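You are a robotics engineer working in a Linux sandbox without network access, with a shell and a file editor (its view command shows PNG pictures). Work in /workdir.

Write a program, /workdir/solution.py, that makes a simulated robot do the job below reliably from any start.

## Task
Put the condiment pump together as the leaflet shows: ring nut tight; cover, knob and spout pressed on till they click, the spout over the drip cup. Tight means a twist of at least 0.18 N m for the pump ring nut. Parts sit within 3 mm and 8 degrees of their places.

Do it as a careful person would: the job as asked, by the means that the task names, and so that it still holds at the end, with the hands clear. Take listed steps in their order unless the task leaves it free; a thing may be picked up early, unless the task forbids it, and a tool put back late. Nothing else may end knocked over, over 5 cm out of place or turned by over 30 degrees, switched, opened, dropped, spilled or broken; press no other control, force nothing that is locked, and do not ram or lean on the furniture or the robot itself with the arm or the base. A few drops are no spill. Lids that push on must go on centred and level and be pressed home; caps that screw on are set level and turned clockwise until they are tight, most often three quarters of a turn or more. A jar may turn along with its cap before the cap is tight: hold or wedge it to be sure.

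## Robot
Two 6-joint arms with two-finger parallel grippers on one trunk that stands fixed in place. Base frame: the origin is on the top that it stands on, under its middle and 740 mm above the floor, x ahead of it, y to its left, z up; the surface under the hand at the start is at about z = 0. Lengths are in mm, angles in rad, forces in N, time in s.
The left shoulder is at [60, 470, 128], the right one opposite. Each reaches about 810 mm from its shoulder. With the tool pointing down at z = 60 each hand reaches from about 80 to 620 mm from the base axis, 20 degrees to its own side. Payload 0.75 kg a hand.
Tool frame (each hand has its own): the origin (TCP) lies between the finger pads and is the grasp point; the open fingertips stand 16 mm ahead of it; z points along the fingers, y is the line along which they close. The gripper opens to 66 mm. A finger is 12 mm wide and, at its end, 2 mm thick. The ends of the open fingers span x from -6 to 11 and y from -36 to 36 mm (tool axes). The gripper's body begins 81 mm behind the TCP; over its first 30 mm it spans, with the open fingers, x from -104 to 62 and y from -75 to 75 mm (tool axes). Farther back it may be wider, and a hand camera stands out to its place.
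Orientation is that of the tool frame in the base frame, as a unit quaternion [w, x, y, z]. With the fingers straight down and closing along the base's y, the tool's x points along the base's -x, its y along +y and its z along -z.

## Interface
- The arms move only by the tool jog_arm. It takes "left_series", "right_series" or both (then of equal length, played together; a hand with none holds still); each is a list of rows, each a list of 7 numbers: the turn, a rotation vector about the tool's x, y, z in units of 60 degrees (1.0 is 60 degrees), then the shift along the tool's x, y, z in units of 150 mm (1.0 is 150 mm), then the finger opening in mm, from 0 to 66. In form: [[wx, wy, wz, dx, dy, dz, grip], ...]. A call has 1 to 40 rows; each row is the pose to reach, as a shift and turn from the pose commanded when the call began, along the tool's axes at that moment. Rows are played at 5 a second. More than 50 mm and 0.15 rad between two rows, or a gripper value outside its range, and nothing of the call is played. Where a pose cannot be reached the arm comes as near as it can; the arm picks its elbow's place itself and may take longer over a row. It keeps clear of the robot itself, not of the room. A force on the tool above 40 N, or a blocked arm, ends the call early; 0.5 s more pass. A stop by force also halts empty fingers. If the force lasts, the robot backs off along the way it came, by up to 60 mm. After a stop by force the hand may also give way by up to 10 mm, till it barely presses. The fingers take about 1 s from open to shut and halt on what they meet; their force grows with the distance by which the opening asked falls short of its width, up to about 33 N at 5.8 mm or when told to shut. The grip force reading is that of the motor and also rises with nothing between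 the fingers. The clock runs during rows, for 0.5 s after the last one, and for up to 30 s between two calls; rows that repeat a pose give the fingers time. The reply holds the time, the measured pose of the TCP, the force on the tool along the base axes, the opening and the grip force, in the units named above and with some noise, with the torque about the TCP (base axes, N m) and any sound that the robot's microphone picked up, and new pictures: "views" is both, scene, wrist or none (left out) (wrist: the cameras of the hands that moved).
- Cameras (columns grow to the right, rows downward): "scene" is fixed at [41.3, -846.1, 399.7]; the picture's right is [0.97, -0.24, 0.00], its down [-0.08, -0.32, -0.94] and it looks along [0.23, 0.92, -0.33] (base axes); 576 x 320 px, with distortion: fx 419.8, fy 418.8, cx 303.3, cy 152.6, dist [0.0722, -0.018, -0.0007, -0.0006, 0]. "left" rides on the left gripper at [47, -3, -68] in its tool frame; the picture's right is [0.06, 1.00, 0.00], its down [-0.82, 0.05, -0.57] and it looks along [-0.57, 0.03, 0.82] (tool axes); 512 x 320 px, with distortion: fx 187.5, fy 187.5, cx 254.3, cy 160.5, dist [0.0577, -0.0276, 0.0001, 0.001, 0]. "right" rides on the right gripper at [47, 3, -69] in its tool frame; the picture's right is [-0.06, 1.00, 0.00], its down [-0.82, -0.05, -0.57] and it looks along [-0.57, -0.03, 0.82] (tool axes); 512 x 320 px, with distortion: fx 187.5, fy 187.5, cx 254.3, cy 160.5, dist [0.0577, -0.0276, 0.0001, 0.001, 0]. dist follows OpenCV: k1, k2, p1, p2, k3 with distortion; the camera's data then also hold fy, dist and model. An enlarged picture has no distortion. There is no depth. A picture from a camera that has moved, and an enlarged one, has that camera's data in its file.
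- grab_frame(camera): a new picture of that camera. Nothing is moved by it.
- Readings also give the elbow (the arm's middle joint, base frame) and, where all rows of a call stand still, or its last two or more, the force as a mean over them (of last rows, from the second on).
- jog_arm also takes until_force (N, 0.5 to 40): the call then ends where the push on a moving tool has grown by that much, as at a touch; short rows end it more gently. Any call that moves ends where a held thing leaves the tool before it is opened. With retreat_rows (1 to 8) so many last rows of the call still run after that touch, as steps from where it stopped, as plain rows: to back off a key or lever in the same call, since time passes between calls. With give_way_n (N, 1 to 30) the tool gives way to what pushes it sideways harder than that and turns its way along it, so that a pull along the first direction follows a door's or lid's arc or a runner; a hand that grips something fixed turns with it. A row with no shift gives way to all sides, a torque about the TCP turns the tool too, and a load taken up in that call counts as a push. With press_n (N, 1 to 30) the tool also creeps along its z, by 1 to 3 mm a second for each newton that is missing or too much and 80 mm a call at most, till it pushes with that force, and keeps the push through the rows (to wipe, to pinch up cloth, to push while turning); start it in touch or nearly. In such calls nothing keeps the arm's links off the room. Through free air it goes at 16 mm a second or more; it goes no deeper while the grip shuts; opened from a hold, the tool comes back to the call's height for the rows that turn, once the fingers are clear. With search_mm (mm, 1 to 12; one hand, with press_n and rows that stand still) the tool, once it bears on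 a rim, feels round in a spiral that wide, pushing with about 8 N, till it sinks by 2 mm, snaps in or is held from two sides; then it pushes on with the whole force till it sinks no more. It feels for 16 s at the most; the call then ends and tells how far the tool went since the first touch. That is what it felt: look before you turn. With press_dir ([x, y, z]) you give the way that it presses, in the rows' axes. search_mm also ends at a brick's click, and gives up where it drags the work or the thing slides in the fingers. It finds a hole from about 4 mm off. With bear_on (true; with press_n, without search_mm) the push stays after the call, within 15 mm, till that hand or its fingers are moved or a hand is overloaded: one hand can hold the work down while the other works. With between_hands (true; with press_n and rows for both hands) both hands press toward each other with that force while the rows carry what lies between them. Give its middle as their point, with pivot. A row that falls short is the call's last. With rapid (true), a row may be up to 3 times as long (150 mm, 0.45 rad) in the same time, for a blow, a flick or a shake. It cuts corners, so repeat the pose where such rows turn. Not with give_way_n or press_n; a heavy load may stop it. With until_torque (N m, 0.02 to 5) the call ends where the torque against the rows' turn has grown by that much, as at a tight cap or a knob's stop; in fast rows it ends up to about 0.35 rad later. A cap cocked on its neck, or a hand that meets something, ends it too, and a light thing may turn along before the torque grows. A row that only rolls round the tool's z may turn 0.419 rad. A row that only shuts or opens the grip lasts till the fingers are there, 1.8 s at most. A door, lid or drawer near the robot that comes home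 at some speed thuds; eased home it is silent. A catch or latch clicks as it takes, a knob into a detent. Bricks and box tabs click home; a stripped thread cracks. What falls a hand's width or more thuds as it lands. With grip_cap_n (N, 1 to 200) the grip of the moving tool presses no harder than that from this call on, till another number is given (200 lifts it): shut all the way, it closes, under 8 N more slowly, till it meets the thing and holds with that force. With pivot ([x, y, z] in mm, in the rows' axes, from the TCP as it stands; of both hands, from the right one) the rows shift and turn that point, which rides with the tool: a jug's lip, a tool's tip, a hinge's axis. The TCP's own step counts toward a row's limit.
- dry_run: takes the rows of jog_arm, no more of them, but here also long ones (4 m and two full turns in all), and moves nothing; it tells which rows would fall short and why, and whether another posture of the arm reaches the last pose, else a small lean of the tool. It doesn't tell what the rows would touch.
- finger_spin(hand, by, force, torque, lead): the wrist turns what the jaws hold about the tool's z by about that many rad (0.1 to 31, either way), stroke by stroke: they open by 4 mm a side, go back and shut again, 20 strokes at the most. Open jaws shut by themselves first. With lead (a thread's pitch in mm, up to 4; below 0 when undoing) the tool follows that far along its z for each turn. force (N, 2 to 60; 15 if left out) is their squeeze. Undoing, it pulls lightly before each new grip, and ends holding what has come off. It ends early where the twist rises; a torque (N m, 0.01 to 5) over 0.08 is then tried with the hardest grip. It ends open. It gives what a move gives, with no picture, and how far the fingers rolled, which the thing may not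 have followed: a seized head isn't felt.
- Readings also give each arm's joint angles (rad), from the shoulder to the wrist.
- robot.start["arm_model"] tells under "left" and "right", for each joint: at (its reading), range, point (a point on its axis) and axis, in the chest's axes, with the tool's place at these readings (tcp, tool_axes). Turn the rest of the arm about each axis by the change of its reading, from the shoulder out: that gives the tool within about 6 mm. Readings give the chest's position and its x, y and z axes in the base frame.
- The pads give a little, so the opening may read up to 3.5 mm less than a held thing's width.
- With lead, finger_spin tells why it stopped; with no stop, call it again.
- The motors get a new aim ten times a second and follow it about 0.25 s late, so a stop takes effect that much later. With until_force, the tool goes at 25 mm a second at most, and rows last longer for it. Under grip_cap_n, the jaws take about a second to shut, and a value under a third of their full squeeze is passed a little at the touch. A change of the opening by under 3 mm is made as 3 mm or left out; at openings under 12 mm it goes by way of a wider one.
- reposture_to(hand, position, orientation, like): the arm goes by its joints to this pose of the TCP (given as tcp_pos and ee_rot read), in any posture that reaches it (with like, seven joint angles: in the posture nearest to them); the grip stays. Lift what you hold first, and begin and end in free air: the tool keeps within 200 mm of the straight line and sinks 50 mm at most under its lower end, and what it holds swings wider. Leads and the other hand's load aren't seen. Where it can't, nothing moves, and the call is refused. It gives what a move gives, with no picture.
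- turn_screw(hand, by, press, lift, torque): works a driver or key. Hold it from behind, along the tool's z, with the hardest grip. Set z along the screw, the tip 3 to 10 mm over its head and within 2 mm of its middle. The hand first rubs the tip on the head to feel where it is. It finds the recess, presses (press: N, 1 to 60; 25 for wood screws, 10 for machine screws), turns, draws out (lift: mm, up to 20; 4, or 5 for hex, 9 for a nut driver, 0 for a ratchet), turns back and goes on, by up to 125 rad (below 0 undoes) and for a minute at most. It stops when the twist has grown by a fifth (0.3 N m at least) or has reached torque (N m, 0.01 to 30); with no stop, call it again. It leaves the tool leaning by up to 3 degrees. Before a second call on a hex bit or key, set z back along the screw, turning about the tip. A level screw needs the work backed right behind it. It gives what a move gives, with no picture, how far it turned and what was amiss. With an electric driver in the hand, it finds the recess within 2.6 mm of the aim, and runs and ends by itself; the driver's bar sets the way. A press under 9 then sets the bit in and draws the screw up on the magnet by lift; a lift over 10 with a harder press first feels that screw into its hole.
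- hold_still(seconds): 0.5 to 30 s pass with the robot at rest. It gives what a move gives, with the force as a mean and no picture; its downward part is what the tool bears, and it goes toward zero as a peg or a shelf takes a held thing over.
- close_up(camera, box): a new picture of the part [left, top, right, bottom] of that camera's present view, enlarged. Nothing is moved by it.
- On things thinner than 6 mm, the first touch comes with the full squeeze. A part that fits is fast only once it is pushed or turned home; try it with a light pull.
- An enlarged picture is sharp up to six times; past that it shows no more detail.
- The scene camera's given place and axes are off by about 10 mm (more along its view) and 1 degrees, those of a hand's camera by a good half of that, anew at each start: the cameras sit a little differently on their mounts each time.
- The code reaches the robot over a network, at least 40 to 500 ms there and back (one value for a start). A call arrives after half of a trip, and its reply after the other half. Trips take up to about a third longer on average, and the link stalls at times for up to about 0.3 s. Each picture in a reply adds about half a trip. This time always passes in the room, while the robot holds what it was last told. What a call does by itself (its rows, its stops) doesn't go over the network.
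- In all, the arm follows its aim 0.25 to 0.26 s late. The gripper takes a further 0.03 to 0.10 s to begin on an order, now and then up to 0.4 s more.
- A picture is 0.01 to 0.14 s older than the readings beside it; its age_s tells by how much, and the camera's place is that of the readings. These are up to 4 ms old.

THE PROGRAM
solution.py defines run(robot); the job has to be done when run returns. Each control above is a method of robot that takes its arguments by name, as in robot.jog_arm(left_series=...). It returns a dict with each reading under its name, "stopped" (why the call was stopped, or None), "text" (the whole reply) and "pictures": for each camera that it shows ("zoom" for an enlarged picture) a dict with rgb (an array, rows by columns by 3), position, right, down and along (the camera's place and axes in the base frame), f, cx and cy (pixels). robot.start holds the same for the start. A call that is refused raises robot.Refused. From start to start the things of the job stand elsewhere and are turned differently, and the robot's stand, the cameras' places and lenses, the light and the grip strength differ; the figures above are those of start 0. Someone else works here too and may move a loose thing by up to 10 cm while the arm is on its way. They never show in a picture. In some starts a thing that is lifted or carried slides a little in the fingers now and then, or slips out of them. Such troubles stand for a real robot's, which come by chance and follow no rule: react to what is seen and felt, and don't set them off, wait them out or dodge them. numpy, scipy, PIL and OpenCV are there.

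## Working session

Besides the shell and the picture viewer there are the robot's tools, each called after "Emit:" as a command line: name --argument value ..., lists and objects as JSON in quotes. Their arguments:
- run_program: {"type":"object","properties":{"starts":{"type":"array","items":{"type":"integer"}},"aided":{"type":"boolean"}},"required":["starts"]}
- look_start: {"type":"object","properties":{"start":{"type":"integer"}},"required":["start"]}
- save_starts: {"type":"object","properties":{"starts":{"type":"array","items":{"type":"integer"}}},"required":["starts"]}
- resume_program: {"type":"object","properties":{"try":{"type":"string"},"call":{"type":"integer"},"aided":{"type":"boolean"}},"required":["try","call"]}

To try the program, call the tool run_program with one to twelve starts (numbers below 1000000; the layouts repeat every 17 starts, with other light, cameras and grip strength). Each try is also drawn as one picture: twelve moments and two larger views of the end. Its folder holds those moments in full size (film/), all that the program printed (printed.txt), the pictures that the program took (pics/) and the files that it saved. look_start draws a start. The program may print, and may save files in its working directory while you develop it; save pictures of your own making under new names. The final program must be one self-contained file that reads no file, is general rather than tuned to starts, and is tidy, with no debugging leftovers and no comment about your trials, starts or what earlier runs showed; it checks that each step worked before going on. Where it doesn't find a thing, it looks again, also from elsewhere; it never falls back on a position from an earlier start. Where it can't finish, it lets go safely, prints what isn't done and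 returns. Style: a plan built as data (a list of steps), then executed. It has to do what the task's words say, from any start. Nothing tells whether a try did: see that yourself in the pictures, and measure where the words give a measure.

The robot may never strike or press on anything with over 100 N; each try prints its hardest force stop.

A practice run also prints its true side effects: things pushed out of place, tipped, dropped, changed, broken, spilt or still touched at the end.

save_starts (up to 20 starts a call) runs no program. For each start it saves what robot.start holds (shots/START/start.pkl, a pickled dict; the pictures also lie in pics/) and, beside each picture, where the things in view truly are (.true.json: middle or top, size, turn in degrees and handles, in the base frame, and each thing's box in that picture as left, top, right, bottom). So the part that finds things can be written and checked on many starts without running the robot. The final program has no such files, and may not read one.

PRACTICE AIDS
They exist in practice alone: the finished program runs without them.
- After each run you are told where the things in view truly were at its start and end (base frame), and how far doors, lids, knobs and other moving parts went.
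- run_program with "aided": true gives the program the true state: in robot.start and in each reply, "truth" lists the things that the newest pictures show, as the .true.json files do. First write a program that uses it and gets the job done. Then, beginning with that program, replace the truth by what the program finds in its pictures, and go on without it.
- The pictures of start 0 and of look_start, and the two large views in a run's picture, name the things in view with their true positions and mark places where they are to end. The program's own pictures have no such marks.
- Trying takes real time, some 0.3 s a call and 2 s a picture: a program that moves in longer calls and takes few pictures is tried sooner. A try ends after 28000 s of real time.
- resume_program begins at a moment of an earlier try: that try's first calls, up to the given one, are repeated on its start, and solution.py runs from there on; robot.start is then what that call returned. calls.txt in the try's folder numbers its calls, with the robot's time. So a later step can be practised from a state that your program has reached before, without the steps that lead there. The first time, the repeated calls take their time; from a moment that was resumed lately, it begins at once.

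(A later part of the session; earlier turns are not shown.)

```bash
cd /workdir && cat src/p3_belief.py src/p4_bench.py
```

```text
# ---------------------------------------------------------------- what is known, and how well

class Belief:
    """A Kalman filter over the small errors of all frames, six numbers to a slot."""
    SIZE = 6 * 26

    def __init__(self):
        self.covariance = np.zeros((self.SIZE, self.SIZE))
        self.frames = []
        self.slots = iter([slice(i, i + 6) for i in range(0, self.SIZE, 6)])

    def reset(self, slot, covariance, kept=0.0):
        """Forget what is known of a slot, but for the share that is kept."""
        self.covariance[slot] *= kept
        self.covariance[:, slot] *= kept
        self.covariance[slot, slot] += (1 - kept ** 2) * covariance

    def update(self, slopes, information, pull):
        shared = self.covariance @ slopes.T
        gain = shared @ inv(np.eye(6) + information @ slopes @ shared)
        covariance = self.covariance - gain @ information @ shared.T
        self.covariance = (covariance + covariance.T) / 2
        for frame in self.frames:
            frame.correct(gain @ pull)


class Frame:
    """An uncertain pose, which rides on its parent frame or stands in the room."""

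    def __init__(self, belief, parent=None, local=np.eye(4), covariance=EXACT):
        self.belief, self.slot = belief, next(belief.slots)
        belief.frames.append(self)
        self.put(parent, local, covariance)

    def put(self, parent, local, covariance):
        self.parent, self.local = parent, local
        self.belief.reset(self.slot, covariance)

    def loosen(self, covariance):
        self.belief.covariance[self.slot, self.slot] += covariance

    def correct(self, error):
        self.local = self.local @ twisted(error[self.slot])

    @property
    def pose(self):
        return self.parent.pose @ self.local if self.parent else self.local

    @property
    def slopes(self):
        """How each error of the belief shifts and turns this frame, in the room's axes."""
        result = self.parent.slopes if self.parent else np.zeros((6, Belief.SIZE))
        result[:, self.slot] += adjoint(self.pose)
        return result

    def slopes_from(self, other):
        return adjoint(inv(self.pose)) @ (self.slopes - (other.slopes if other else 0))

    def doubt(self, other):
        """Covariance of this frame's pose relative to another, in its own axes."""
        slopes = self.slopes_from(other)
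        return slopes @ self.belief.covariance @ slopes.T

    def observe(self, other, slope, change, deviation):
        """Learn that slope times this frame's error, relative to another frame, is about change."""
        weight = slope / deviation ** 2
        self.belief.update(self.slopes_from(other), np.outer(weight, slope), weight * change)

    def attach(self, parent):
        """Ride on another parent from now on."""
        change = np.eye(Belief.SIZE)
        change[self.slot] = self.slopes_from(parent)
        self.belief.covariance = change @ self.belief.covariance @ change.T
        self.parent, self.local = parent, inv(parent.pose) @ self.pose if parent else self.pose


# ---------------------------------------------------------------- the arms

LINKS = ((Z, 0), (Y, 305.85), (Y, 300.02), (X, 0), (Y, 0), (X, 199.8))
LIMITS = np.array([(-2.9, 2.9), (-3.0, -0.22), (0.3, 2.8), (-2.95, 2.95), (0.3, 2.12), (-2.95, 2.95)])
INWARD = 1.32
STIFFNESS = np.array([43, 265, 227, 10.4, 37, 10.4]) * 1000
PLAY = np.array([3, 3, 6, 2.5, 2.5, 2.2]) / 1000
PLAY_BY_LOAD = np.array([0, 1, 0, 0, 0, 0]) / 1000
DROOP = np.array([0, 1.9, 2.4, 0, 0, 0]) / 1000
SCATTER = np.array([1.8, 2, 3, 2.5, 3, 2.5]) / 1000
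DOWN = turned(Y, np.pi)
SOUNDS = ("snap", "click", "pop", "thud")


def link_poses(joints):
    """Poses of the six joints and of the tool, from the shoulder."""
    frame, frames = np.eye(4), []
    for (axis, length), angle in zip(LINKS, joints):
        frames.append(frame @ turned(axis, angle))
        frame = frames[-1] @ pose(X * length)
    return frames + [frame @ turned(Y, np.pi / 2)]


def joint_twists(joints):
    frames = np.array(link_poses(joints)[:6])
    axes = np.einsum("ijk,ik->ij", frames[:, :3, :3], [axis for axis, _ in LINKS])
    return np.c_[np.cross(frames[:, :3, 3], axes), axes].T


def weight_torques(joints):
    """Torques (N m) of the arm's own weight."""
    _, shoulder, elbow, wrist, _, _, tool = link_poses(joints)
    middles = [(shoulder + elbow)[:3, 3] / 2, (elbow + wrist)[:3, 3] / 2, moved(tool, (-10, 0, -110))]
    wrenches = np.c_[np.tile(-Z, (3, 1)), np.cross(middles, -Z)] * 0.0085
    return (wrenches @ joint_twists(joints) * (np.arange(6) <= np.c_[[1, 2, 5]])).sum(0)


def own_room(joints):
    """Room between a hand and the foot or upper part of its own arm, as the robot reckons it."""
    links = link_poses(joints)
    hand, elbow = moved(links[-1], hand_surface()[::2]), links[2][:3, 3]
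    from_foot = np.hypot(np.maximum(np.hypot(hand[:, 0], hand[:, 1]) - 93, 0), np.maximum(hand[:, 2] + 71, 0))
    from_arm = norm(hand - np.clip(hand @ elbow / (elbow @ elbow), 0, 1)[:, None] * elbow, axis=1)
    return min(from_foot.min() - 24, from_arm.min() - 50)


def solve_joints(tool):
    """Joint angles for a tool pose that is given from the shoulder, elbow up."""
    upper, fore, hand = (length for _, length in LINKS if length)
    wrist = tool[:3, 3] - hand * tool[:3, 2]
    elbow = np.arccos(np.clip((wrist @ wrist - upper ** 2 - fore ** 2) / (2 * upper * fore), -1, 1))
    shoulder = -np.arctan2(wrist[2], norm(wrist[:2])) - np.arctan2(fore * np.sin(elbow), upper + fore * np.cos(elbow))
    rest = turned(Y, -shoulder - elbow) @ turned(Z, -heading(wrist)) @ tool @ turned(Y, -np.pi / 2)
    return np.array([heading(wrist), shoulder, elbow, np.arctan2(rest[1, 0], -rest[2, 0]),
                     np.arccos(np.clip(rest[0, 0], -1, 1)), np.arctan2(rest[0, 1], rest[0, 2])])


class Linkage(Frame):
    """The end of an arm whose joints are off their readings, partly by a sag under its weight."""

    def __init__(self, belief, shoulder):
        self.slot, self.sag_slot = next(belief.slots), next(belief.slots)
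        self.belief, self.parent = belief, shoulder
        self.offsets, self.sag = np.zeros(6), np.zeros(6)
        belief.frames.append(self)
        belief.reset(self.slot, np.diag(np.square([1.6, 0.8, 1.3, 2.2, 1.6, 1.8]) * DEG ** 2))
        belief.reset(self.sag_slot, np.diag(np.square([0.01, 0.06, 0.3, 0.5, 0.5, 0.5]) * DEG ** 2))
        self.set_joints(np.zeros(6))

    def set_joints(self, joints):
        self.joints, self.load = joints, weight_torques(joints)
        self.correct(np.zeros(Belief.SIZE))

    def correct(self, error):
        self.offsets = self.offsets + error[self.slot]
        self.sag = self.sag + error[self.sag_slot]
        self.true_joints = self.joints + self.offsets + self.sag * self.load
        self.local = link_poses(self.true_joints)[-1]

    @property
    def slopes(self):
        result = self.parent.slopes
        twists = adjoint(self.parent.pose) @ joint_twists(self.true_joints)
        result[:, self.slot] += twists
        result[:, self.sag_slot] += twists * self.load
        return result


class Friction:
    """How far each joint's command leads its reading: by a bias, and by a play while it moves."""

    def __init__(self):
        self.estimates = np.tile([0.0, 1.0], (6, 1))
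        self.covariances = np.tile(np.diag([0, 0.25]) ** 2, (6, 1, 1))

    @staticmethod
    def slopes(joints, sides):
        return np.c_[np.ones(6), sides * (PLAY + PLAY_BY_LOAD * weight_torques(joints))]

    def lead(self, joints, sides=0):
        """The leads at a posture; sides tells which way each joint moves, if at all."""
        return (self.slopes(joints, sides) * self.estimates).sum(1)

    def learn(self, joints, sides, lead, travel):
        self.covariances += np.diag([3e-4 + 0.01 * travel, 0.01]) ** 2
        slopes = self.slopes(joints, sides)
        shared = np.einsum("jab,jb->ja", self.covariances, slopes)
        gain = shared / ((slopes * shared).sum(1) + SCATTER ** 2)[:, None] * (sides != 0)[:, None]
        self.estimates += gain * np.clip(lead - self.lead(joints, sides), -0.02, 0.02)[:, None]
        self.covariances -= gain[:, :, None] * shared[:, None]


class Arm:
    """One arm with its hand and camera."""
    SLOP = spread(0.5, 0.5, 0.1, 0.1)

    def __init__(self, robot, belief, side):
        self.robot, self.side, start = robot, side, robot.start
        self.origin = pose(np.add(start["arm_model"][side]["point"][1], start["chest position"]))
        self.shoulder = Frame(belief, None, self.origin, spread(1, 1, 0.05, 0.05))
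        self.linkage = Linkage(belief, self.shoulder)
        self.tool = Frame(belief, self.linkage, covariance=self.SLOP)
        mount = inv(self.reading(start)) @ camera_pose(start["pictures"][side])
        self.camera = Frame(belief, self.tool, mount, spread(4.5, 4.5, 0.5, 0.5))
        self.lens = Picture(start["pictures"][side])
        self.friction = Friction()
        self.limits = LIMITS.copy()
        self.limits[0] = np.sort(np.array([-INWARD, LIMITS[0, 1]]) * np.sign(self.origin[1, 3]))
        self.held, self.hold, self.opening, self.sounds = None, None, WIDE_OPEN, []
        self.read(start)
        self.restart()

    def restart(self):
        """Take it that the robot's command is the measured pose, as at the start and after a stop."""
        self.commanded, self.wrench = self.joints + DROOP * self.linkage.load, np.zeros(6)
        self.friction.covariances[:, 0, 0] += 0.006 ** 2

    @property
    def joints(self):
        return self.linkage.joints

    def reading(self, reply):
        result = pose(reply[self.side + "_tcp_pos"])
        result[:3, :3] = Rotation.from_quat(np.roll(reply[self.side + "_ee_rot"], -1)).as_matrix()
        return result

    def read(self, reply):
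        joints = solve_joints(inv(self.origin) @ self.reading(reply))
        kept = 0.97 * np.exp(-norm(joints - self.joints) / 0.5)
        self.linkage.set_joints(joints)
        self.tool.local = twisted(kept * twist_of(self.tool.local))
        self.tool.belief.reset(self.tool.slot, self.SLOP, kept)
        self.gap = reply[self.side + "_finger_gap"]
        self.reply = reply

    def joints_for(self, tool):
        """The readings at which the tool truly has this pose, or None where it is out of reach."""
        joints = solve_joints(inv(self.shoulder.pose) @ tool @ inv(self.tool.local))
        if (joints < LIMITS[:, 0] - 0.1).any() or (joints > LIMITS[:, 1] + 0.1).any() or joints[2] < 0.2:
            return None
        joints = joints - self.linkage.offsets
        joints = joints - self.linkage.sag * weight_torques(joints)
        return joints if self.slack(joints) > 0 and own_room(joints) > 0 else None

    def slack(self, joints):
        """How far the nearest joint is from an end of its range."""
        return np.minimum(joints - self.limits[:, 0], self.limits[:, 1] - joints).min()

    def tool_at(self, joints):
        true_joints = joints + self.linkage.offsets + self.linkage.sag * weight_torques(joints)
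        return self.shoulder.pose @ link_poses(true_joints)[-1] @ self.tool.local

    def lead(self, joints, sides=0):
        """How far the command must lead a posture to overcome friction and put on the wrench."""
        return self.friction.lead(joints, sides) + self.wrench @ joint_twists(joints) / STIFFNESS

    def command(self, commands):
        """Play joint commands, one to a row."""
        start, self.commanded = self.commanded, commands[-1]
        poses = [link_poses(joints - DROOP * weight_torques(joints))[-1] for joints in [start, *commands]]
        for first in range(0, len(commands), 22):
            twists = [twist_of(inv(poses[first]) @ later) for later in poses[first + 1:first + 23]]
            rows = [[*(twist[3:] / (60 * DEG)).tolist(), *(twist[:3] / 150).tolist(), self.opening] for twist in twists]
            try:
                self.read(self.robot.jog_arm(**{self.side + "_series": rows}))
            except self.robot.Refused as refusal:
                self.commanded = [start, *commands][first]
                raise Trouble(f"the robot refused a move: {refusal}") from refusal
            self.sounds += [sound for line in self.reply["text"].splitlines() if "heard" in line
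                            for sound in SOUNDS if sound in line]
            if self.reply["stopped"]:
                self.restart()
                raise Stopped(f"the {self.side} arm was stopped: {self.reply['stopped']}")
            if "out of reach" in self.reply["text"]:
                self.restart()
                raise FellShort(f"the {self.side} arm fell short")

    def follow(self, path, speed=30, free=True):
        """Lead the joints through the postures of a path, at so many mm a row.

        Each joint's play is taken up before it is to move, and let out at the end so that it rests.
        """
        if path[-1] is None:
            raise Trouble(f"the {self.side} hand can't reach its aim")
        path = [joints for joints in path if joints is not None]
        commands, sides, start = [self.commanded], np.zeros(6), self.joints
        for here, goal in zip([start, *path], path):
            sides = np.where(np.abs(goal - here) > 6e-4, np.sign(goal - here), sides)
            if here is start:
                commands += eased(commands[-1], here + self.lead(here, 0.8 * sides), 20)
            commands += eased(commands[-1], goal + self.lead(goal, sides), speed)
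        self.command(commands[1:] + commands[-1:] * 2 + [path[-1] + self.lead(path[-1])])
        if free:
            self.friction.learn(self.joints, sides, commands[-1] - self.joints, norm(self.joints - start))

    def line(self, tool, speed=10, free=True):
        """Move the tool straight to a pose."""
        start = self.tool.pose
        twist = twist_of(inv(start) @ tool)
        count = int(norm(twist[:3]) / 20 + norm(twist[3:]) / 0.15) + 1
        self.follow([self.joints_for(start @ twisted(twist * (i + 1) / count)) for i in range(count)], speed, free)

    def push(self, force, point):
        """Bear on what the hand touches with a force at a point, both in the room's axes."""
        self.wrench = np.r_[force, np.cross(point - self.origin[:3, 3], force)]
        goal = self.joints + self.lead(self.joints, np.clip(self.wrench @ joint_twists(self.joints) / 500, -1, 1))
        self.command(eased(self.commanded, goal, 6) + [goal] * 2)

    def relax(self):
        self.push(0 * Z, 0 * Z)

    def grip(self, opening):
        self.opening = float(np.clip(opening, 0, WIDE_OPEN))
        self.command([self.commanded] * 3)

    def heard(self, *sounds):
        """Whether one of these sounds has come since it was last asked for."""
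        before, self.sounds = self.sounds, [sound for sound in self.sounds if sound not in sounds]
        return before != self.sounds


def eased(start, goal, speed):
    """Joint commands from start to goal, gentle at both ends if there are many."""
    ends = link_poses(start)[-1], link_poses(goal)[-1]
    length = max(norm(ends[1][:3, 3] - ends[0][:3, 3]), np.abs(goal - start) @ (330, 330, 330, 220, 220, 220) * 0.8)
    count = int(length / speed) + 1
    shares = np.arange(1, count + 1) / count
    if count > 3:
        shares = np.cumsum(np.r_[0.3, 0.7, np.ones(count - 2), 0.7, 0.3]) / count
    return [start + share * (goal - start) for share in shares]


# ---------------------------------------------------------------- the bench: things, room to move, looking

class Thing(Frame):
    def __init__(self, belief, name, solids):
        super().__init__(belief)
        self.name, self.solids, self.found = name, solids, False
        self.surface = np.vstack([solid.surface() for solid in solids])
        self.middle = (self.surface.max(0) + self.surface.min(0)) / 2
        self.radius = norm(self.surface - self.middle, axis=1).max()

    @property
    def cloud(self):
        return moved(self.pose, self.surface)

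    @property
    def centre(self):
        return moved(self.pose, self.middle)

    @property
    def carrier(self):
        """The lowest of the things that this one is mounted on."""
        return self.parent.carrier if isinstance(self.parent, Thing) else self

    def hides(self, eye, points):
        """Which of the points this thing hides from an eye, all in the room's axes."""
        sight, offset = unit(eye - points), self.centre - points
        depth = (sight * offset).sum(1)
        near = (norm(offset, axis=1) ** 2 - depth ** 2 < self.radius ** 2) & (depth > -self.radius)
        hidden = np.zeros(len(points), bool)
        if near.any():
            hidden[near] = ~unhidden(self.solids, *(moved(inv(self.pose), part) for part in (eye, points[near])))
        return hidden


POLE = np.vstack([circle(75 if height < 100 else 50, height, 24)[0] for height in range(0, 700, 15)])
ARM_FOOT = np.vstack([circle(105 if height < 30 else 70, height, 36)[0] for height in range(0, 140, 12)])
LEAFLET = np.array([(0.33 * z, y, z) for y in range(-230, 231, 10) for z in range(0, 281, 10)])
UNKNOWN_HEIGHT = 130
GOOD_MATCH, SURE_MATCH = 0.4, 0.62


def outward(arm, point):
    return heading(point[:2] - arm.origin[:2, 3])


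class Bench:
    """The arms and the things, with the room that they leave."""

    def __init__(self, robot):
        self.robot, self.belief = robot, Belief()
        self.arms = [Arm(robot, self.belief, side) for side in ("left", "right")]
        self.things = {name: Thing(self.belief, name, solids) for name, solids in SOLIDS.items()}
        self.trays = [self.things["blue tray"], self.things["green tray"]]
        self.surveyed = False

    def other(self, arm):
        return self.arms[arm is self.arms[0]]

    @property
    def known(self):
        return [thing for thing in self.things.values() if thing.found and thing.carrier.found]

    def floor(self, points):
        """Height of the table or the tray under each point."""
        height = np.zeros(len(points))
        for tray in self.trays:
            if tray.found:
                height[(np.abs(moved(inv(tray.pose), points)[:, :2]) < TRAY.half).all(1)] = TRAY_FLOOR
        return height

    @property
    def far_edge(self):
        return max(tray.pose[0, 3] for tray in self.trays) + TRAY.half[0] + 3

    def fixtures(self):
        """Points on the camera pole, the arms' feet and the leaflet, which stands behind the trays."""
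        clouds = [POLE] + [ARM_FOOT + arm.origin[:3, 3] * (1, 1, 0) for arm in self.arms]
        if all(tray.found for tray in self.trays):
            clouds.append(LEAFLET + (self.far_edge, np.mean([tray.pose[1, 3] for tray in self.trays]), 0))
        return np.vstack(clouds)

    def obstacles(self, *leaving_out):
        return np.vstack([self.fixtures()] + [thing.cloud for thing in self.known if thing not in leaving_out])

    @staticmethod
    def arm_cloud(arm, joints):
        elbow, wrist = (moved(arm.shoulder.pose, link[:3, 3]) for link in link_poses(joints)[2:4])
        forearm = steps_along(elbow, wrist, 25)[:, None] + 35 * np.vstack([np.eye(3), -np.eye(3)])
        return np.vstack([moved(arm.tool_at(joints), hand_surface()), forearm.reshape(-1, 3)])

    def hand_room(self, tool, gap, obstacles):
        """Distance from the hand at this pose to the nearest obstacle or the floor."""
        corners = moved(tool, np.vstack([block.corners + shift for block, shift in hand_blocks(gap)]))
        room = (corners[:, 2] - (self.floor(corners) if self.surveyed else UNKNOWN_HEIGHT)).min()
        near = obstacles[((obstacles > corners.min(0) - 40) & (obstacles < corners.max(0) + 40)).all(1)]
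        return min(room, clearance(tool, gap, near))

    def overhead(self, arm, joints):
        """The posture over another at which the hand and its load pass above all things, or nearly."""
        tool = arm.tool_at(joints)
        lowest = moved(tool, np.vstack([hand_surface()] + [moved(thing.local, thing.surface) for thing in [arm.held] if thing]))
        tops = [thing.cloud[:, 2].max() for thing in self.known if thing is not arm.held]
        for rise in np.arange(max(tops + [UNKNOWN_HEIGHT]) + 20 - lowest[:, 2].min(), 0, -20):
            higher = arm.joints_for(raised(tool, rise))
            if higher is not None and np.abs(higher - joints).max() < 1.2:
                return higher
        return joints

    def route(self, arm, goal, caution=0):
        """Postures that lead an arm, and what it holds, to a goal with room to spare."""
        other = self.other(arm)
        obstacles = np.vstack([self.obstacles(arm.held), self.arm_cloud(other, other.joints)])
        tree = cKDTree(obstacles)

        def room(joints):
            tool = arm.tool_at(joints)
            result = min(self.hand_room(tool, arm.gap, obstacles), own_room(joints) + 10 - 15 * caution)
            if arm.held:
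                cloud = moved(tool @ arm.held.local, arm.held.surface[::3])
                result = min(result, cloud[:, 2].min() - TRAY_FLOOR, tree.query(cloud, distance_upper_bound=40)[0].min())
            return result

        def clear(path):
            postures = np.vstack([steps_along(a, b, 0.04, 1, 200) for a, b in zip(path, path[1:])])
            from_ends = [norm(postures - end, axis=1) for end in (path[0], path[-1])]
            needed = np.minimum(np.minimum(*[spare - 3 + 60 * away for spare, away in zip(at_ends, from_ends)]), 25)
            return all(room(postures[i]) > needed[i] for i in random.permutation(len(postures)))

        random = np.random.default_rng(caution)
        overheads = [self.overhead(arm, joints) for joints in (arm.joints, goal)]
        at_ends = room(arm.joints), room(goal)
        for attempt in range(300):
            boldness = min(attempt / 30 + caution / 2, 1.5)
            vias = [end + boldness * random.normal((0, -0.3, 0.15, 0, 0.1, 0), (0.15, 0.15, 0.2, 0.1, 0.2, 0.1))
                    for end in overheads]
            path = [arm.joints, *np.clip(vias, *arm.limits.T), goal]
            if clear(path):
                return path[1:]
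        raise Trouble(f"no free way for the {arm.side} arm")

    def travel(self, arm, goal):
        if goal is None:
            raise Trouble(f"the {arm.side} hand can't reach its aim")
        other = self.other(arm)
        if not other.held and cKDTree(self.arm_cloud(arm, goal)).query(self.arm_cloud(other, other.joints))[0].min() < 20:
            self.park(other)
        for caution in range(3):
            try:
                return arm.follow(self.route(arm, goal, caution))
            except FellShort:
                if np.abs(arm.joints - goal).max() < 0.12:
                    return
        raise Trouble(f"the {arm.side} arm does not get through")

    def vantage(self, arm, target, azimuth, elevation, distance, obstacles=None, room=30):
        """A posture from which the camera sees a point, as nearly as may be in the given way."""
        other = self.other(arm)
        obstacles = np.vstack([self.obstacles(arm.held), self.arm_cloud(other, other.joints) if obstacles is None
                               else obstacles])
        changes = product(range(-12, 13), range(-2, 5), range(-1, 5))
        for turn, rise, back in sorted(changes, key=lambda change: norm(np.multiply(change, (0.7, 1, 1)))):
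            sight = pose(target, Z * (azimuth + turn * 15 * DEG)) @ DOWN @ turned(Y, elevation + (rise * 8 - 90) * DEG)
            tool = sight @ pose(-Z * distance * 1.15 ** back, Y * 20 * DEG) @ pose(-arm.camera.local[:3, 3])
            joints = arm.joints_for(tool)
            if joints is not None and min(self.hand_room(tool, WIDE_OPEN, obstacles), own_room(joints) + 10) > room:
                return joints
        raise Trouble(f"no place for the {arm.side} camera")

    def visit(self, arm, point, turn=0, elevation=58, distance=290):
        self.travel(arm, self.vantage(arm, point, outward(arm, point) + turn * DEG, elevation * DEG, distance))

    def park(self, arm):
        self.visit(arm, np.array([320, 0.65 * arm.origin[1, 3], 0]), 0, 70, 380)

    def photograph(self, arm, points=None, margin=12):
        """A picture from a hand's camera, enlarged round the points if some are given."""
        if points is None:
            return Picture(self.robot.grab_frame(camera=arm.side)["pictures"][arm.side])
        lens, seen = arm.lens, moved(inv(arm.camera.pose), points)
        seen = seen[lens.shows(seen, 0)]
        if not len(seen):
            return self.photograph(arm)
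        pixels, scale = lens.project(seen), lens.focal[0] / np.median(seen[:, 2])
        share = ((np.ptp(pixels, axis=0) + 2 * margin * scale) / lens.size).max()
        half = lens.size / 2 * np.clip(max(share, 0.17 * scale), 1 / 6, 0.99)
        middle = np.clip((pixels.max(0) + pixels.min(0)) / 2, half, lens.size - half)
        frame = np.round(np.r_[middle - half, middle + half]).astype(int).tolist()
        return Picture(self.robot.close_up(camera=arm.side, box=frame)["pictures"]["zoom"])

    def in_sight(self, arm, points, leaving_out=None):
        """Which points neither a hand nor a known thing hides from an arm's camera."""
        eye = arm.camera.pose[:3, 3]
        hidden = [thing.hides(eye, points) for thing in self.things.values()
                  if thing.found and thing is not leaving_out and (thing.carrier.found or thing.carrier is leaving_out)]
        for hand in self.arms:
            local_eye, local = (moved(inv(hand.tool.pose), part) for part in (eye, points))
            blocks = hand_blocks(hand.gap)[:2 if hand is arm else None]
            hidden += [block.hides(local_eye - shift, local - shift, 1.0) for block, shift in blocks]
        return ~np.any(hidden, axis=0)

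    def visible_outline(self, arm, picture, thing, view):
        step = 5 * norm(moved(view, thing.middle)) / picture.focal[0]
        points, tangents = outline(thing.solids, inv(view)[:3, 3], step)
        shown = picture.shows(moved(view, points))
        shown[shown] = self.in_sight(arm, moved(arm.camera.pose @ view, points[shown]), thing)
        return points[shown], tangents[shown]

    def compare(self, arm, picture, thing, outline_of=None):
        """Match a thing in a picture near where it is believed to be."""
        return match(picture, inv(arm.camera.pose) @ thing.pose,
                     outline_of or partial(self.visible_outline, arm, picture, thing),
                     thing.doubt(arm.camera) + spread(0.2, 0.2, 0.1, 0.1))

    def accept(self, arm, thing, found, coarseness=1):
        """Let a match move the belief; no picture counts as finer than a floor."""
        damping = inv(np.eye(6) + found.information @ spread(0.1, 0.1, 0.12, 0.15) * coarseness ** 2)
        self.belief.update(thing.slopes_from(arm.camera), damping @ found.information, damping @ found.pull)

    def register(self, arm, picture, thing, coarseness=1):
        """Whether a picture shows a thing about where it is believed to be; None if it is hidden."""
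        found = self.compare(arm, picture, thing)
        if found is None:
            return None
        if found.quality > GOOD_MATCH:
            self.accept(arm, thing, found, coarseness)
        return found.quality > GOOD_MATCH

    def calibrate_fingers(self, arm):
        """Find the camera's place on its hand from the edges of the fingers."""
        lines = Lines([edge * (1, side, 1) + Y * side * arm.gap / 2 for edge in FINGER_EDGES for side in (1, -1)])
        points, tangents = lines.edges(None, 1)
        picture = self.photograph(arm, moved(arm.tool.pose, points), 8)
        found = self.compare(arm, picture, arm.tool, lambda view: (points, tangents))
        if found.quality > 0.6:
            self.accept(arm, arm.tool, found, 3)
```

```bash
cd /workdir && cat src/p5_search.py
```

```text
# ---------------------------------------------------------------- finding the things

def tray_mask(picture, tray):
    red, green, blue = picture.smooth.transpose(2, 0, 1)
    excess = blue - np.maximum(red, 0.8 * green) if tray.name == "blue tray" else green - np.maximum(red, blue)
    return np.clip(excess / (red + green + blue + 30) * 20 - 0.3, 0, 1)


def ground_grid(middle, reach, step):
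    x, y = np.meshgrid(*[np.arange(at - reach, at + reach + 0.1, step) for at in middle[:2]])
    return np.c_[x.ravel(), y.ravel(), np.zeros(x.size)]


def find_tray(bench, arm, tray):
    """Find a tray by its colour, in front of an arm, and align the arm's camera with it."""
    aim = np.array([320, 0.65 * arm.origin[1, 3], 0])
    for attempt in range(5):
        bench.travel(arm, bench.vantage(arm, aim, attempt * 0.3, 70 * DEG, 380))
        picture = bench.photograph(arm)
        mask, ground = tray_mask(picture, tray), ground_grid(aim, 350, 4)
        seen = moved(inv(arm.camera.pose), ground)
        values = sample(mask, picture.project(seen)[None])[0] * picture.shows(seen)
        cells = (values > 0.5).reshape(2 * [int(len(ground) ** 0.5)]).astype(np.uint8)
        count, labels, stats, _ = cv2.connectedComponentsWithStats(cv2.morphologyEx(cells, cv2.MORPH_OPEN, np.ones((3, 3))))
        if count < 2:
            continue
        patch = ground[labels.ravel() == 1 + stats[1:, cv2.CC_STAT_AREA].argmax(), :2]
        middle, _, angle = cv2.minAreaRect(patch.astype(np.float32))
        aim = np.r_[middle, 0]
        tray.put(None, pose(aim, Z * wrapped(4 * angle * DEG) / 4), spread(20, 0.1, 0.02, 4))
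        picture.smooth = np.dstack([100 * mask] * 3)
        found = bench.compare(arm, picture, tray, lambda view: outline([TRAY], inv(view)[:3, 3], 6))
        if found and found.quality > 0.5:
            bench.accept(arm, tray, found, 12)
            tray.found = True
            return
    raise Trouble(f"the {tray.name} is not to be seen")


def calibrate(bench, arm, tray):
    """Learn an arm's errors by looking at its tray from several sides."""
    views = [((0, 0), 30, 65, 320), ((0, 0), -60, 60, 300), ((-60, 0), 80, 65, 280), ((40, 0), 0, 40, 280),
             ((0, 0), -110, 70, 300)]
    sign = np.sign(arm.origin[1, 3])
    for (x, y), azimuth, elevation, distance in views:
        aim = moved(tray.pose, (x, y, 0))
        bench.travel(arm, bench.vantage(arm, aim, sign * azimuth * DEG, elevation * DEG, distance))
        bench.register(arm, bench.photograph(arm), tray, 5)
        bench.register(arm, bench.photograph(arm, aim[None], 110), tray, 5)
        bench.calibrate_fingers(arm)
        arm.grip(arm.opening - 12)
    arm.grip(WIDE_OPEN)


KEYED = ("jar", "cover", "spout")
TONES = {"cup": "red", "collar": "red", "nut": "dark", "knob": "dark", "ball": "pale"}
STOCK = (("cover", "barrel", "spring", "ball"), ("plunger", "cup", "nut", "knob", "collar", "spout"))


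def yaws(step):
    return [turned(Z, angle * DEG) for angle in np.arange(0, 360, step)]


def resting(thing, turn):
    """The pose in which a thing, turned so, touches the floor with its middle over the origin."""
    middle = moved(turn, thing.middle) if abs(turn[2, 2]) < 0.9 else np.zeros(3)
    return pose(-np.r_[middle[:2], moved(turn, thing.surface)[:, 2].min()]) @ turn


def rests(thing, fallen):
    """The poses in which a thing may be met, with how far it may lean from them (degrees)."""
    if thing.name == "spout":
        leans = [turned(Y, 7 * DEG)] + [turned(X, side * 90 * DEG) for side in (1, -1)]
        return [(yaw @ resting(thing, lean), 8) for lean in leans for yaw in yaws(12)]
    found = [(yaw, 0.2) for yaw in yaws(15 if thing.name == "jar" else 360)]
    if thing.name == "plunger":
        found = [(np.eye(4), 2)]
    if fallen and thing.name not in ("jar", "cover", "ball"):
        found += [(yaw @ resting(thing, turned(Y, 90 * DEG)), 6) for yaw in yaws(12)]
        found += [(resting(thing, turned(Y, np.pi)), 2)] * (thing.name in ("nut", "knob", "cup"))
    return found


def scan(arm, picture, thing, poses, places, step, count):
    """Edge support of a thing for each pose at each place; places lie step mm apart."""
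    to_camera, eye = inv(arm.camera.pose), arm.camera.pose[:3, 3]
    scores = np.zeros((len(poses), len(places)))
    tiles = np.unique(np.floor((places - places.min(0))[:, :2] / 70), axis=0, return_inverse=True)[1]
    for tile in range(tiles.max() + 1):
        here = places[tiles == tile]
        grain = norm(here.mean(0) - eye) / picture.focal[0]
        slack = int(2 ** np.clip(np.round(np.log2(0.7 * step / grain)), 0, 4))
        for i, rest in enumerate(poses):
            points, tangents = outline(thing.solids, moved(inv(rest), eye - here.mean(0)), 10 * thing.radius / count)
            scores[i, tiles == tile] = picture.support(moved(to_camera, moved(rest, points) + here[:, None]),
                                                       tangents @ (to_camera @ rest)[:3, :3].T, slack)
    return scores


def has_tone(picture, thing, points):
    """Whether points in the camera's axes have the colour of a thing."""
    colours = sample(picture.smooth, picture.project(points)[None])[0]
    light = colours.max(1) / np.quantile(picture.smooth[::8, ::8].max(-1), 0.8)
    grey = np.ptp(colours, axis=1) < 0.25 * colours.max(1) + 8
    tones = {"red": colours[:, 0] > 1.4 * colours[:, 1:].max(1) + 5, "dark": grey & (light < 0.65),
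             "pale": grey & (light > 0.55)}
    return tones.get(TONES.get(thing.name), light > 0)


def candidates(bench, arm, picture, thing, aim, reach, fallen):
    """The likeliest poses of a thing near a point, each with its lean."""
    places = ground_grid(aim, reach, 3)
    places[:, 2] = bench.floor(places)
    middles = places + Z * min(thing.middle[2], 12)
    seen = moved(inv(arm.camera.pose), middles)
    keep = picture.shows(seen, 10) & has_tone(picture, thing, seen) & (places[:, 0] < bench.far_edge)
    taken = cKDTree(bench.obstacles(thing, *bench.trays)[:, :2])
    keep[keep] = taken.query(places[keep, :2])[0] > min(np.abs(thing.surface[:, 1]).max(), 40) - 3
    keep[keep] = bench.in_sight(arm, middles[keep])
    if not keep.any():
        return
    places, options = places[keep], rests(thing, fallen)
    scores = scan(arm, picture, thing, [rest for rest, _ in options], places, 3, 50)
    turns = np.array([rest[:3, :3].ravel() for rest, _ in options])
    for _ in range(3 if len(options) == 1 else 16):
        i, j = np.unravel_index(scores.argmax(), scores.shape)
        yield pose(places[j]) @ options[i][0], options[i][1]
        scores[np.ix_(norm(turns - turns[i], axis=1) < 0.35, norm(places - places[j], axis=1) < 7)] = 0


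def suppose(thing, guess, lean):
    """Put a thing where a scan sees it."""
    yaw = 4 if thing.name in KEYED or abs(guess[2, 2]) < 0.9 else 0.01
    height = 4 if thing.name == "ball" else 0.3 + 0.5 * lean
    own_axes = adjoint(inv(guess) @ pose(moved(guess, thing.middle * (1, 1, lean > 3))))
    thing.put(None, guess, own_axes @ spread(3, height, lean, yaw) @ own_axes.T)


def spot(bench, arm, picture, thing, aim, reach, fallen):
    """Suppose a thing where a picture best shows it near a point; gives how well."""
    rated = [(0, thing.pose, 0.2)]
    for guess, lean in candidates(bench, arm, picture, thing, aim, reach, fallen):
        suppose(thing, guess, lean)
        found = bench.compare(arm, picture, thing)
        if found:
            seen = guess @ twisted(found.twist)
            points = moved(seen, outline(thing.solids, moved(inv(seen), arm.camera.pose[:3, 3]), 3)[0])
            share = np.mean(picture.shows(moved(inv(arm.camera.pose), points)) & bench.in_sight(arm, points, thing))
            rated.append((found.merit * min(1, share + 0.15), guess, lean))
    merit, guess, lean = max(rated, key=lambda entry: entry[0])
    suppose(thing, guess, lean)
    return merit


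def examine(bench, arm, thing, fallen):
    """Take a close look at a supposed thing; it counts as found if it shows well."""
    picture = bench.photograph(arm, thing.cloud, 16)
    merit = spot(bench, arm, picture, thing, thing.centre, 36 if thing.name == "jar" else 27, fallen)
    if merit > SURE_MATCH:
        thing.found = bool(bench.register(arm, picture, thing, 3))
    return merit


def search(bench, arm, things, aims, fallen=False):
    """Look for things round each aim in turn, then follow up the best leads from nearer by."""
    leads = []
    for aim in aims:
        if all(thing.found for thing in things):
            return
        bench.visit(arm, aim)
        picture = bench.photograph(arm, aim[None], 125)
        for thing in things:
            if not thing.found and spot(bench, arm, picture, thing, aim, 190, fallen) > 0.35:
                leads.append((examine(bench, arm, thing, fallen), thing, thing.pose))
    for _, thing, guess in sorted(leads, key=lambda lead: -lead[0])[:8]:
        for turn in (-40, 40):
            if not thing.found:
                suppose(thing, guess, 1)
                bench.visit(arm, thing.centre, turn, 65, 200)
                if examine(bench, arm, thing, fallen) < GOOD_MATCH:
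                    break


def sweep(bench, arm):
    """Points to look at so that all of an arm's side of the table is seen."""
    centre, side = bench.trays[bench.arms.index(arm)].pose[:3, 3], np.sign(arm.origin[1, 3])
    offsets = (90, -90), (90, 100), (-60, 100), (-60, -90), (-200, -130), (-190, 40), (20, 190), (-150, -240)
    return [centre * (1, 1, 0) + (x, side * y, 0) for x, y in offsets]


def free_arms(bench, point):
    """The arms that hold nothing, the nearer to a point first."""
    return sorted((arm for arm in bench.arms if not arm.held), key=lambda arm: norm(arm.origin[:3, 3] - point))


def find_again(bench, thing):
    """Search for a thing that is not where it was: first nearby, then on the whole table."""
    last, thing.found = thing.centre * (1, 1, 0), False
    arms = free_arms(bench, last)
    search(bench, arms[0], [thing], [last + shift for shift in (0, 70 * Y, -70 * Y, 60 * X, -70 * X)], True)
    for arm in arms:
        search(bench, arm, [thing], sweep(bench, arm) + [X * x + 0.12 * Y * arm.origin[1, 3] for x in (230, 400)], True)
    if not thing.found:
        raise Trouble(f"the {thing.name} is nowhere to be seen")


def nipple_support(arm, picture, cover):
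    """How well a picture shows the cover's nipple at each of 120 turns of the cover."""
    supports = []
    for yaw in yaws(3):
        view = inv(arm.camera.pose) @ cover.pose @ yaw
        points, tangents = outline(cover.solids[1:], inv(view)[:3, 3], 1)
        supports.append(picture.support(moved(view, points)[None], tangents @ view[:3, :3].T, 2)[0])
    return np.array(supports)


def revisit(bench, thing):
    """Look at a loose thing from near by and from two sides; search for it if it has gone."""
    for _ in range(3):
        if not thing.found:
            find_again(bench, thing)
        arm = free_arms(bench, thing.centre)[0]
        verdicts, supports = [], 0
        for turn in (-35, 35):
            bench.visit(arm, thing.centre, turn, 60, 170 + thing.radius)
            picture = bench.photograph(arm, thing.cloud)
            verdicts.append(bench.register(arm, picture, thing, 2))
            if thing.name == "cover":
                supports += nipple_support(arm, picture, thing)
        if not (verdicts[-1] or verdicts == [True, None]):
            thing.found = False
            continue
        if thing.name == "cover":
            thing.put(None, thing.pose @ yaws(3)[supports.argmax()], spread(1, 0.3, 0.2, 3))
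            bench.register(arm, picture, thing, 2)
        return settle(bench, thing)
    raise Trouble(f"the {thing.name} does not show clearly")


def settle(bench, thing):
    """Take it that a thing which is nearly on the floor rests on it."""
    lowest = thing.cloud[thing.cloud[:, 2].argmin()]
    rise = bench.floor(lowest[None])[0] - lowest[2]
    if abs(rise) < 3.5:
        thing.observe(None, np.r_[Z, np.cross(lowest, Z)] @ adjoint(thing.pose), rise, 0.4)


def survey(bench):
    """Learn the arms' errors and find everything on the table."""
    for task in (find_tray, calibrate):
        for arm, tray in zip(bench.arms, bench.trays):
            task(bench, arm, tray)
    jar = bench.things["jar"]
    middle = np.mean([tray.pose[:3, 3] for tray in bench.trays], axis=0)
    for arm, names in zip(bench.arms, STOCK):
        search(bench, arm, [jar], [middle + 40 * Z + shift for shift in (0, 60 * X, -60 * X)])
        for turn in (-30, 30) if jar.found else ():
            bench.visit(arm, jar.centre, turn, 45)
            bench.register(arm, bench.photograph(arm, jar.cloud), jar, 3)
        for group in (names[:-1], names[-1:]):
            search(bench, arm, [bench.things[name] for name in group], sweep(bench, arm))
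        bench.park(arm)
    for thing in bench.things.values():
        if not thing.found:
            find_again(bench, thing)
    bench.surveyed = True
```

```bash
cd /workdir && cat src/p6_grasp.py
```

```text
# ---------------------------------------------------------------- choosing a hold

@dataclass(frozen=True)
class Grip:
    """Where a thing is taken: its width and height there, and the spot on the pads.

    The piece that is gripped may stand so far along the thing's x, or lie level along it.
    """
    width: float
    height: float
    spot: tuple = (2.5, 0, 10)
    along: float = 0
    level: bool = False

    @property
    def point(self):
        return X * self.along + Z * self.height

    def grasp(self, tilt, yaw):
        """The tool's pose in the thing's axes; with a positive tilt the camera is underneath."""
        site = pose(self.point, Y * np.pi / 2 * self.level)
        return site @ turned(Z, yaw * DEG) @ DOWN @ turned(Y, -tilt * DEG) @ pose(np.negative(self.spot))


TIPS = (3.5, 0, 12.5)
GRIPS = {
    "cover": [Grip(37.8, 24)],
    "barrel": [Grip(37, 112.5), Grip(37, 113, TIPS)],
    "ball": [Grip(14, 7, (across, 0, 12.5)) for across in (3.5, 1, 6)],
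    "spring": [Grip(19.3, 32)],
    "plunger": [Grip(12, 72)],
    "nut": [Grip(50.5, 14)],
    "collar": [Grip(25, 11), Grip(25, 11, TIPS)],
    "knob": [Grip(39.8, 19)],
    "cup": [Grip(41, 22)],
    "spout": [Grip(18.7, 16), Grip(18.7, 21, TIPS)],
}
HANDLES = {
    "barrel": [Grip(28.8, 55)],
    "spring": [Grip(19.3, 12, TIPS)],
    "plunger": [Grip(20.5, 15, TIPS)],
    "nut": [Grip(50.5, 7)],
    "cup": [Grip(41, 9)],
    "spout": [Grip(9.2, 52.7, TIPS, 36, True), Grip(9.2, 37, TIPS, 55.7)],
}
TILTS = range(-170, 181, 10)
LIFT, BACK = 55, 45


@dataclass
class Station:
    """A pose at which a thing is taken or let go: the height of its way up, and the spare opening."""
    pose: np.ndarray
    obstacles: np.ndarray
    lift: float = LIFT
    spare: float = 10


@dataclass
class Hold:
    merit: float
    arm: Arm
    grip: Grip
    grasp: np.ndarray


def backed(tool, distance):
    return tool @ pose(-Z * distance)


def suppleness(arm, tools):
    """How well an arm can move among some tool poses; below zero where it can't."""
    postures = []
    for tool in tools:
        postures.append(arm.joints_for(tool))
        if postures[-1] is None or np.abs(postures[-1] - postures[0]).max() > 1.2:
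            return -1
    slack = min(min(arm.slack(joints), 0.05 + own_room(joints) / 100) for joints in postures)
    twisted_wrist = 0.5 * abs(postures[0][3]) + 0.2 * abs(postures[0][5])
    return 3 + 8 * min(slack, 0.4) - twisted_wrist if slack > 0.04 else -1


def ease(bench, arm, thing, station, grip, grasp):
    """How well an arm can come to a station and leave it, with the thing and without."""
    tool, gap = station.pose @ grasp, grip.width + station.spare
    supple = suppleness(arm, [tool, raised(tool, station.lift), backed(tool, BACK)]) if tool[2, 2] < -0.15 else -1
    if supple < 0:
        return -1
    everything = np.vstack([station.obstacles, moved(station.pose, thing.surface)])
    passes = [(backed(tool, distance), everything, distance / 40) for distance in range(0, BACK, 11)]
    passes += [(raised(tool, height), station.obstacles, 1) for height in np.arange(12, station.lift + 1, 14)]
    room = 40
    for passing, obstacles, error in passes:
        room = min(room, bench.hand_room(passing, gap, obstacles) - error)
        if room < 0.5:
            return -1
    return supple + 4 * np.tanh(room / 2.5)


def holds(bench, thing, station, grips, tilts=TILTS):
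    """The best hold of each kind at a station; within a kind only a round thing's spin differs."""
    best = {}
    for arm, grip, tilt, yaw in product(bench.arms, grips, tilts, range(0, 360, 15)):
        grasp = grip.grasp(tilt, yaw)
        merit = ease(bench, arm, thing, station, grip, grasp)
        if merit > 0:
            merit -= 0.025 * abs(angle_between((station.pose @ grasp)[:3, 2], -Z) / DEG - 28) + 0.3 * (grip is not grips[0])
            kind = arm, grip, tilt, yaw * (thing.name in KEYED)
            if kind not in best or merit > best[kind].merit:
                best[kind] = Hold(merit, arm, grip, grasp)
    return best


def best_of(options):
    return max(options, key=lambda option: option.merit, default=None)


def joint_merit(*merits):
    return 0.7 * min(merits) + 0.3 * np.mean(merits)


def direct_hold(takings, leavings):
    """The hold to take a thing with so that the same hand can leave it."""
    return best_of(replace(taking, merit=joint_merit(taking.merit, leavings[kind].merit))
                   for kind, taking in takings.items() if kind in leavings)


def spins(thing):
    return yaws(360 if thing.name in KEYED else 15)


def best_spin(bench, thing, hold, station, turns):
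    """How well a held thing can be left at a station, and its turn about its own axis for that."""
    return max(((ease(bench, hold.arm, thing, station, hold.grip, spin @ inv(thing.local)), spin) for spin in turns),
               key=lambda option: option[0])


# ---------------------------------------------------------------- picking up, putting down

SEIZING = np.diag(np.square([0.7, 1.5, 0.7, 1.5 * DEG, 1.2 * DEG, 1.5 * DEG]))
SLIDING = np.diag(np.square([1, 0.07, 1, 0.1 * DEG, 2 * DEG, 0.1 * DEG]))


def loosen(thing, covariance):
    """Allow for a held thing's having shifted, in the pads' axes; a round thing's own spin doesn't count."""
    to_own = adjoint(inv(thing.local) @ pose(Grip.spot))
    middle, tilting = adjoint(pose(thing.middle)), {"ball": 0, "spring": 0.4}.get(thing.name, 1)
    kept = middle @ np.diag([1, 1, 1, tilting, tilting, thing.name in KEYED]) @ inv(middle) @ to_own
    thing.loosen(kept @ covariance @ kept.T)


def miss(actual, meant):
    """Sideways distance, height and turn of a pose off another."""
    shift = actual[:3, 3] - meant[:3, 3]
    return norm(shift[:2]), shift[2], norm(twist_of(inv(meant) @ actual)[3:])


def sight(bench, arm, thing):
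    return bench.register(arm, bench.photograph(arm, thing.cloud), thing)


def seize(bench, thing, hold):
    """Bring a hand to a thing by eye and close it."""
    arm, hold.arm.hold = hold.arm, hold
    arm.grip(hold.grip.width + Station.spare)
    bench.travel(arm, arm.joints_for(backed(thing.pose @ hold.grasp, BACK)))
    if sight(bench, arm, thing) is False:
        raise Trouble(f"the {thing.name} has moved")
    for distance, within in (*[(22, 1.6)] * 3, *[(0, 0.9)] * 4, *[(0, 1.5)] * 4):
        aim = backed(thing.pose @ hold.grasp, distance)
        if norm(aim[:3, 3] - arm.tool.pose[:3, 3]) > within:
            arm.line(aim)
            if sight(bench, arm, thing) is False:
                raise Trouble(f"the {thing.name} has moved")
    arm.grip(0)
    if not hold_is_on(hold):
        raise Trouble(f"the fingers closed to {arm.gap:.0f} mm on the {thing.name}")


def hold_is_on(hold):
    return -4.5 < hold.arm.gap - hold.grip.width < 2.5


def take_along(bench, thing, hold):
    """From now on a thing rides in a hand, whose pads have put it midway between them."""
    thing.attach(hold.arm.tool)
    hold.arm.held = thing
    loosen(thing, SEIZING)
    middle = moved(thing.local, hold.grip.point)
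    thing.observe(thing.parent, np.r_[Y, np.cross(middle, Y)] @ adjoint(thing.local), -middle[1], 0.3)
    sight(bench, hold.arm, thing)


def pick_up(bench, thing, hold, lift=LIFT):
    arm = hold.arm
    seize(bench, thing, hold)
    take_along(bench, thing, hold)
    for height in (12, 18, lift - 30):
        arm.line(raised(arm.tool.pose, height), free=False)
    loosen(thing, SLIDING)
    sight(bench, arm, thing)


def let_go(arm, spare):
    """Open a hand and back it off."""
    arm.relax()
    arm.held = None
    arm.grip(arm.hold.grip.width + spare)
    for distance in (15, BACK - 15):
        arm.line(backed(arm.tool.pose, distance), free=False)


def put_down(bench, arm, station):
    thing = arm.held
    merit, spin = best_spin(bench, thing, arm.hold, station, yaws(15))
    if merit < 0:
        raise Trouble(f"the {thing.name} can't be put down")
    bench.travel(arm, arm.joints_for(raised(station.pose, LIFT) @ spin @ inv(thing.local)))
    loosen(thing, SLIDING)
    sight(bench, arm, thing)
    for height in (8, 3, -1.5):
        arm.line(raised(station.pose, height) @ spin @ inv(thing.local), 5, False)
    thing.put(None, station.pose @ spin, spread(2.5, 0.3, 0.2, 3 if thing.name in KEYED else 0.01))
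    let_go(arm, station.spare)


# ---------------------------------------------------------------- passing a thing from one arm to the other

def free_stations(bench, thing):
    """Places where a thing can stand upright, well away from other things and the trays' rims."""
    obstacles = bench.obstacles(thing)
    places = ground_grid((320, 0), 400, 25)
    places = places[(places[:, 0] > 150) & (places[:, 0] < bench.far_edge - 30)]
    places[:, 2] = bench.floor(places)
    room = cKDTree(obstacles[:, :2]).query(places[:, :2])[0] - np.abs(thing.surface[:, :2]).max()
    return [Station(pose(place), obstacles) for place in places[room > 15]]


def set_aside(bench, arm):
    """Stand what a hand holds on a free place near its tray."""
    tray = bench.trays[bench.arms.index(arm)]
    for station in sorted(free_stations(bench, arm.held), key=lambda station: miss(station.pose, tray.pose)[0]):
        if best_spin(bench, arm.held, arm.hold, station, yaws(30))[0] > 4:
            return put_down(bench, arm, station)
    raise Trouble(f"there is no place for the {arm.held.name}")


@dataclass
class Relay:
    """One arm takes a thing and stands it where the other can get it."""
    merit: float
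    hold: Hold
    station: Station


def best_relay(bench, thing, takings, leavings):
    options = []
    for station in free_stations(bench, thing):
        if max(norm(station.pose[:3, 3] - arm.origin[:3, 3]) for arm in bench.arms) < 740:
            there = holds(bench, thing, station, GRIPS[thing.name][:1], (20, 35, 40, 50))
            first, second = direct_hold(takings, there), direct_hold(there, leavings)
            if first and second:
                options.append(Relay(joint_merit(first.merit, second.merit), first, station))
    return best_of(options)


@dataclass
class Meeting:
    """One arm holds a thing up in a pose, and the other takes it there."""
    merit: float
    hold: Hold
    pose: np.ndarray
    taking: Hold


def room_between(thing, giving, grip, grasp):
    """Room between two hands at a thing, as one comes and the other goes."""
    room, gaps = 40, (giving.grip.width + Station.spare, grip.width + Station.spare)
    for going, coming in ((0, 0), (0, 12), (12, 0), (0, 28), (28, 0)):
        tools = backed(giving.grasp, going), backed(grasp, coming)
        for i in (0, 1):
            room = min(room, clearance(tools[i], gaps[i], moved(tools[1 - i], hand_surface(gaps[1 - i], 8))),
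                       clearance(tools[i], gaps[i], thing.surface) + 3)
        if room < 4:
            return -1
    return room


def best_meeting(bench, thing, givings, leavings):
    pairs = []
    for giving in sorted(givings, key=lambda hold: -hold.merit)[:30]:
        others = [hold for hold in leavings.values() if hold.arm is not giving.arm]
        for leaving, spin in product(sorted(others, key=lambda hold: -hold.merit)[:24 // len(spins(thing)[::6])], spins(thing)[::2]):
            room = room_between(thing, giving, leaving.grip, spin @ leaving.grasp)
            if room > 0:
                pairs.append((joint_merit(giving.merit, leaving.merit, 3 + min(room, 12) / 2), giving,
                              replace(leaving, grasp=spin @ leaving.grasp)))
    options = []
    turns = [pose(turn=turn) for turn in Rotation.random(1500, 0).as_rotvec()]
    for merit, *pair in sorted(pairs, key=lambda entry: -entry[0])[:6]:
        for place, turn in product([(300, 0, 300), (360, 0, 300)], turns):
            meeting = pose(place) @ turn @ pose(-thing.middle)
            tools = [meeting @ hold.grasp for hold in pair]
            if max(tool[2, 2] for tool in tools) < 0.2:
                supple = min(suppleness(hold.arm, [tool, backed(tool, BACK)]) for hold, tool in zip(pair, tools))
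                if supple > 0 and all(bench.hand_room(tool, WIDE_OPEN, bench.obstacles(thing)) > 20 for tool in tools):
                    options.append(Meeting(joint_merit(merit, supple + 3), pair[0], meeting, pair[1]))
    return best_of(options)


def hand_over(bench, meeting):
    giver = meeting.hold.arm
    thing = giver.held
    bench.travel(giver, giver.joints_for(meeting.pose @ inv(thing.local)))
    loosen(thing, SLIDING)
    sight(bench, giver, thing)
    seize(bench, thing, meeting.taking)
    thing.attach(meeting.taking.arm.tool)
    meeting.taking.arm.held = thing
    let_go(giver, Station.spare)
    take_along(bench, thing, meeting.taking)
    sight(bench, giver, thing)
```

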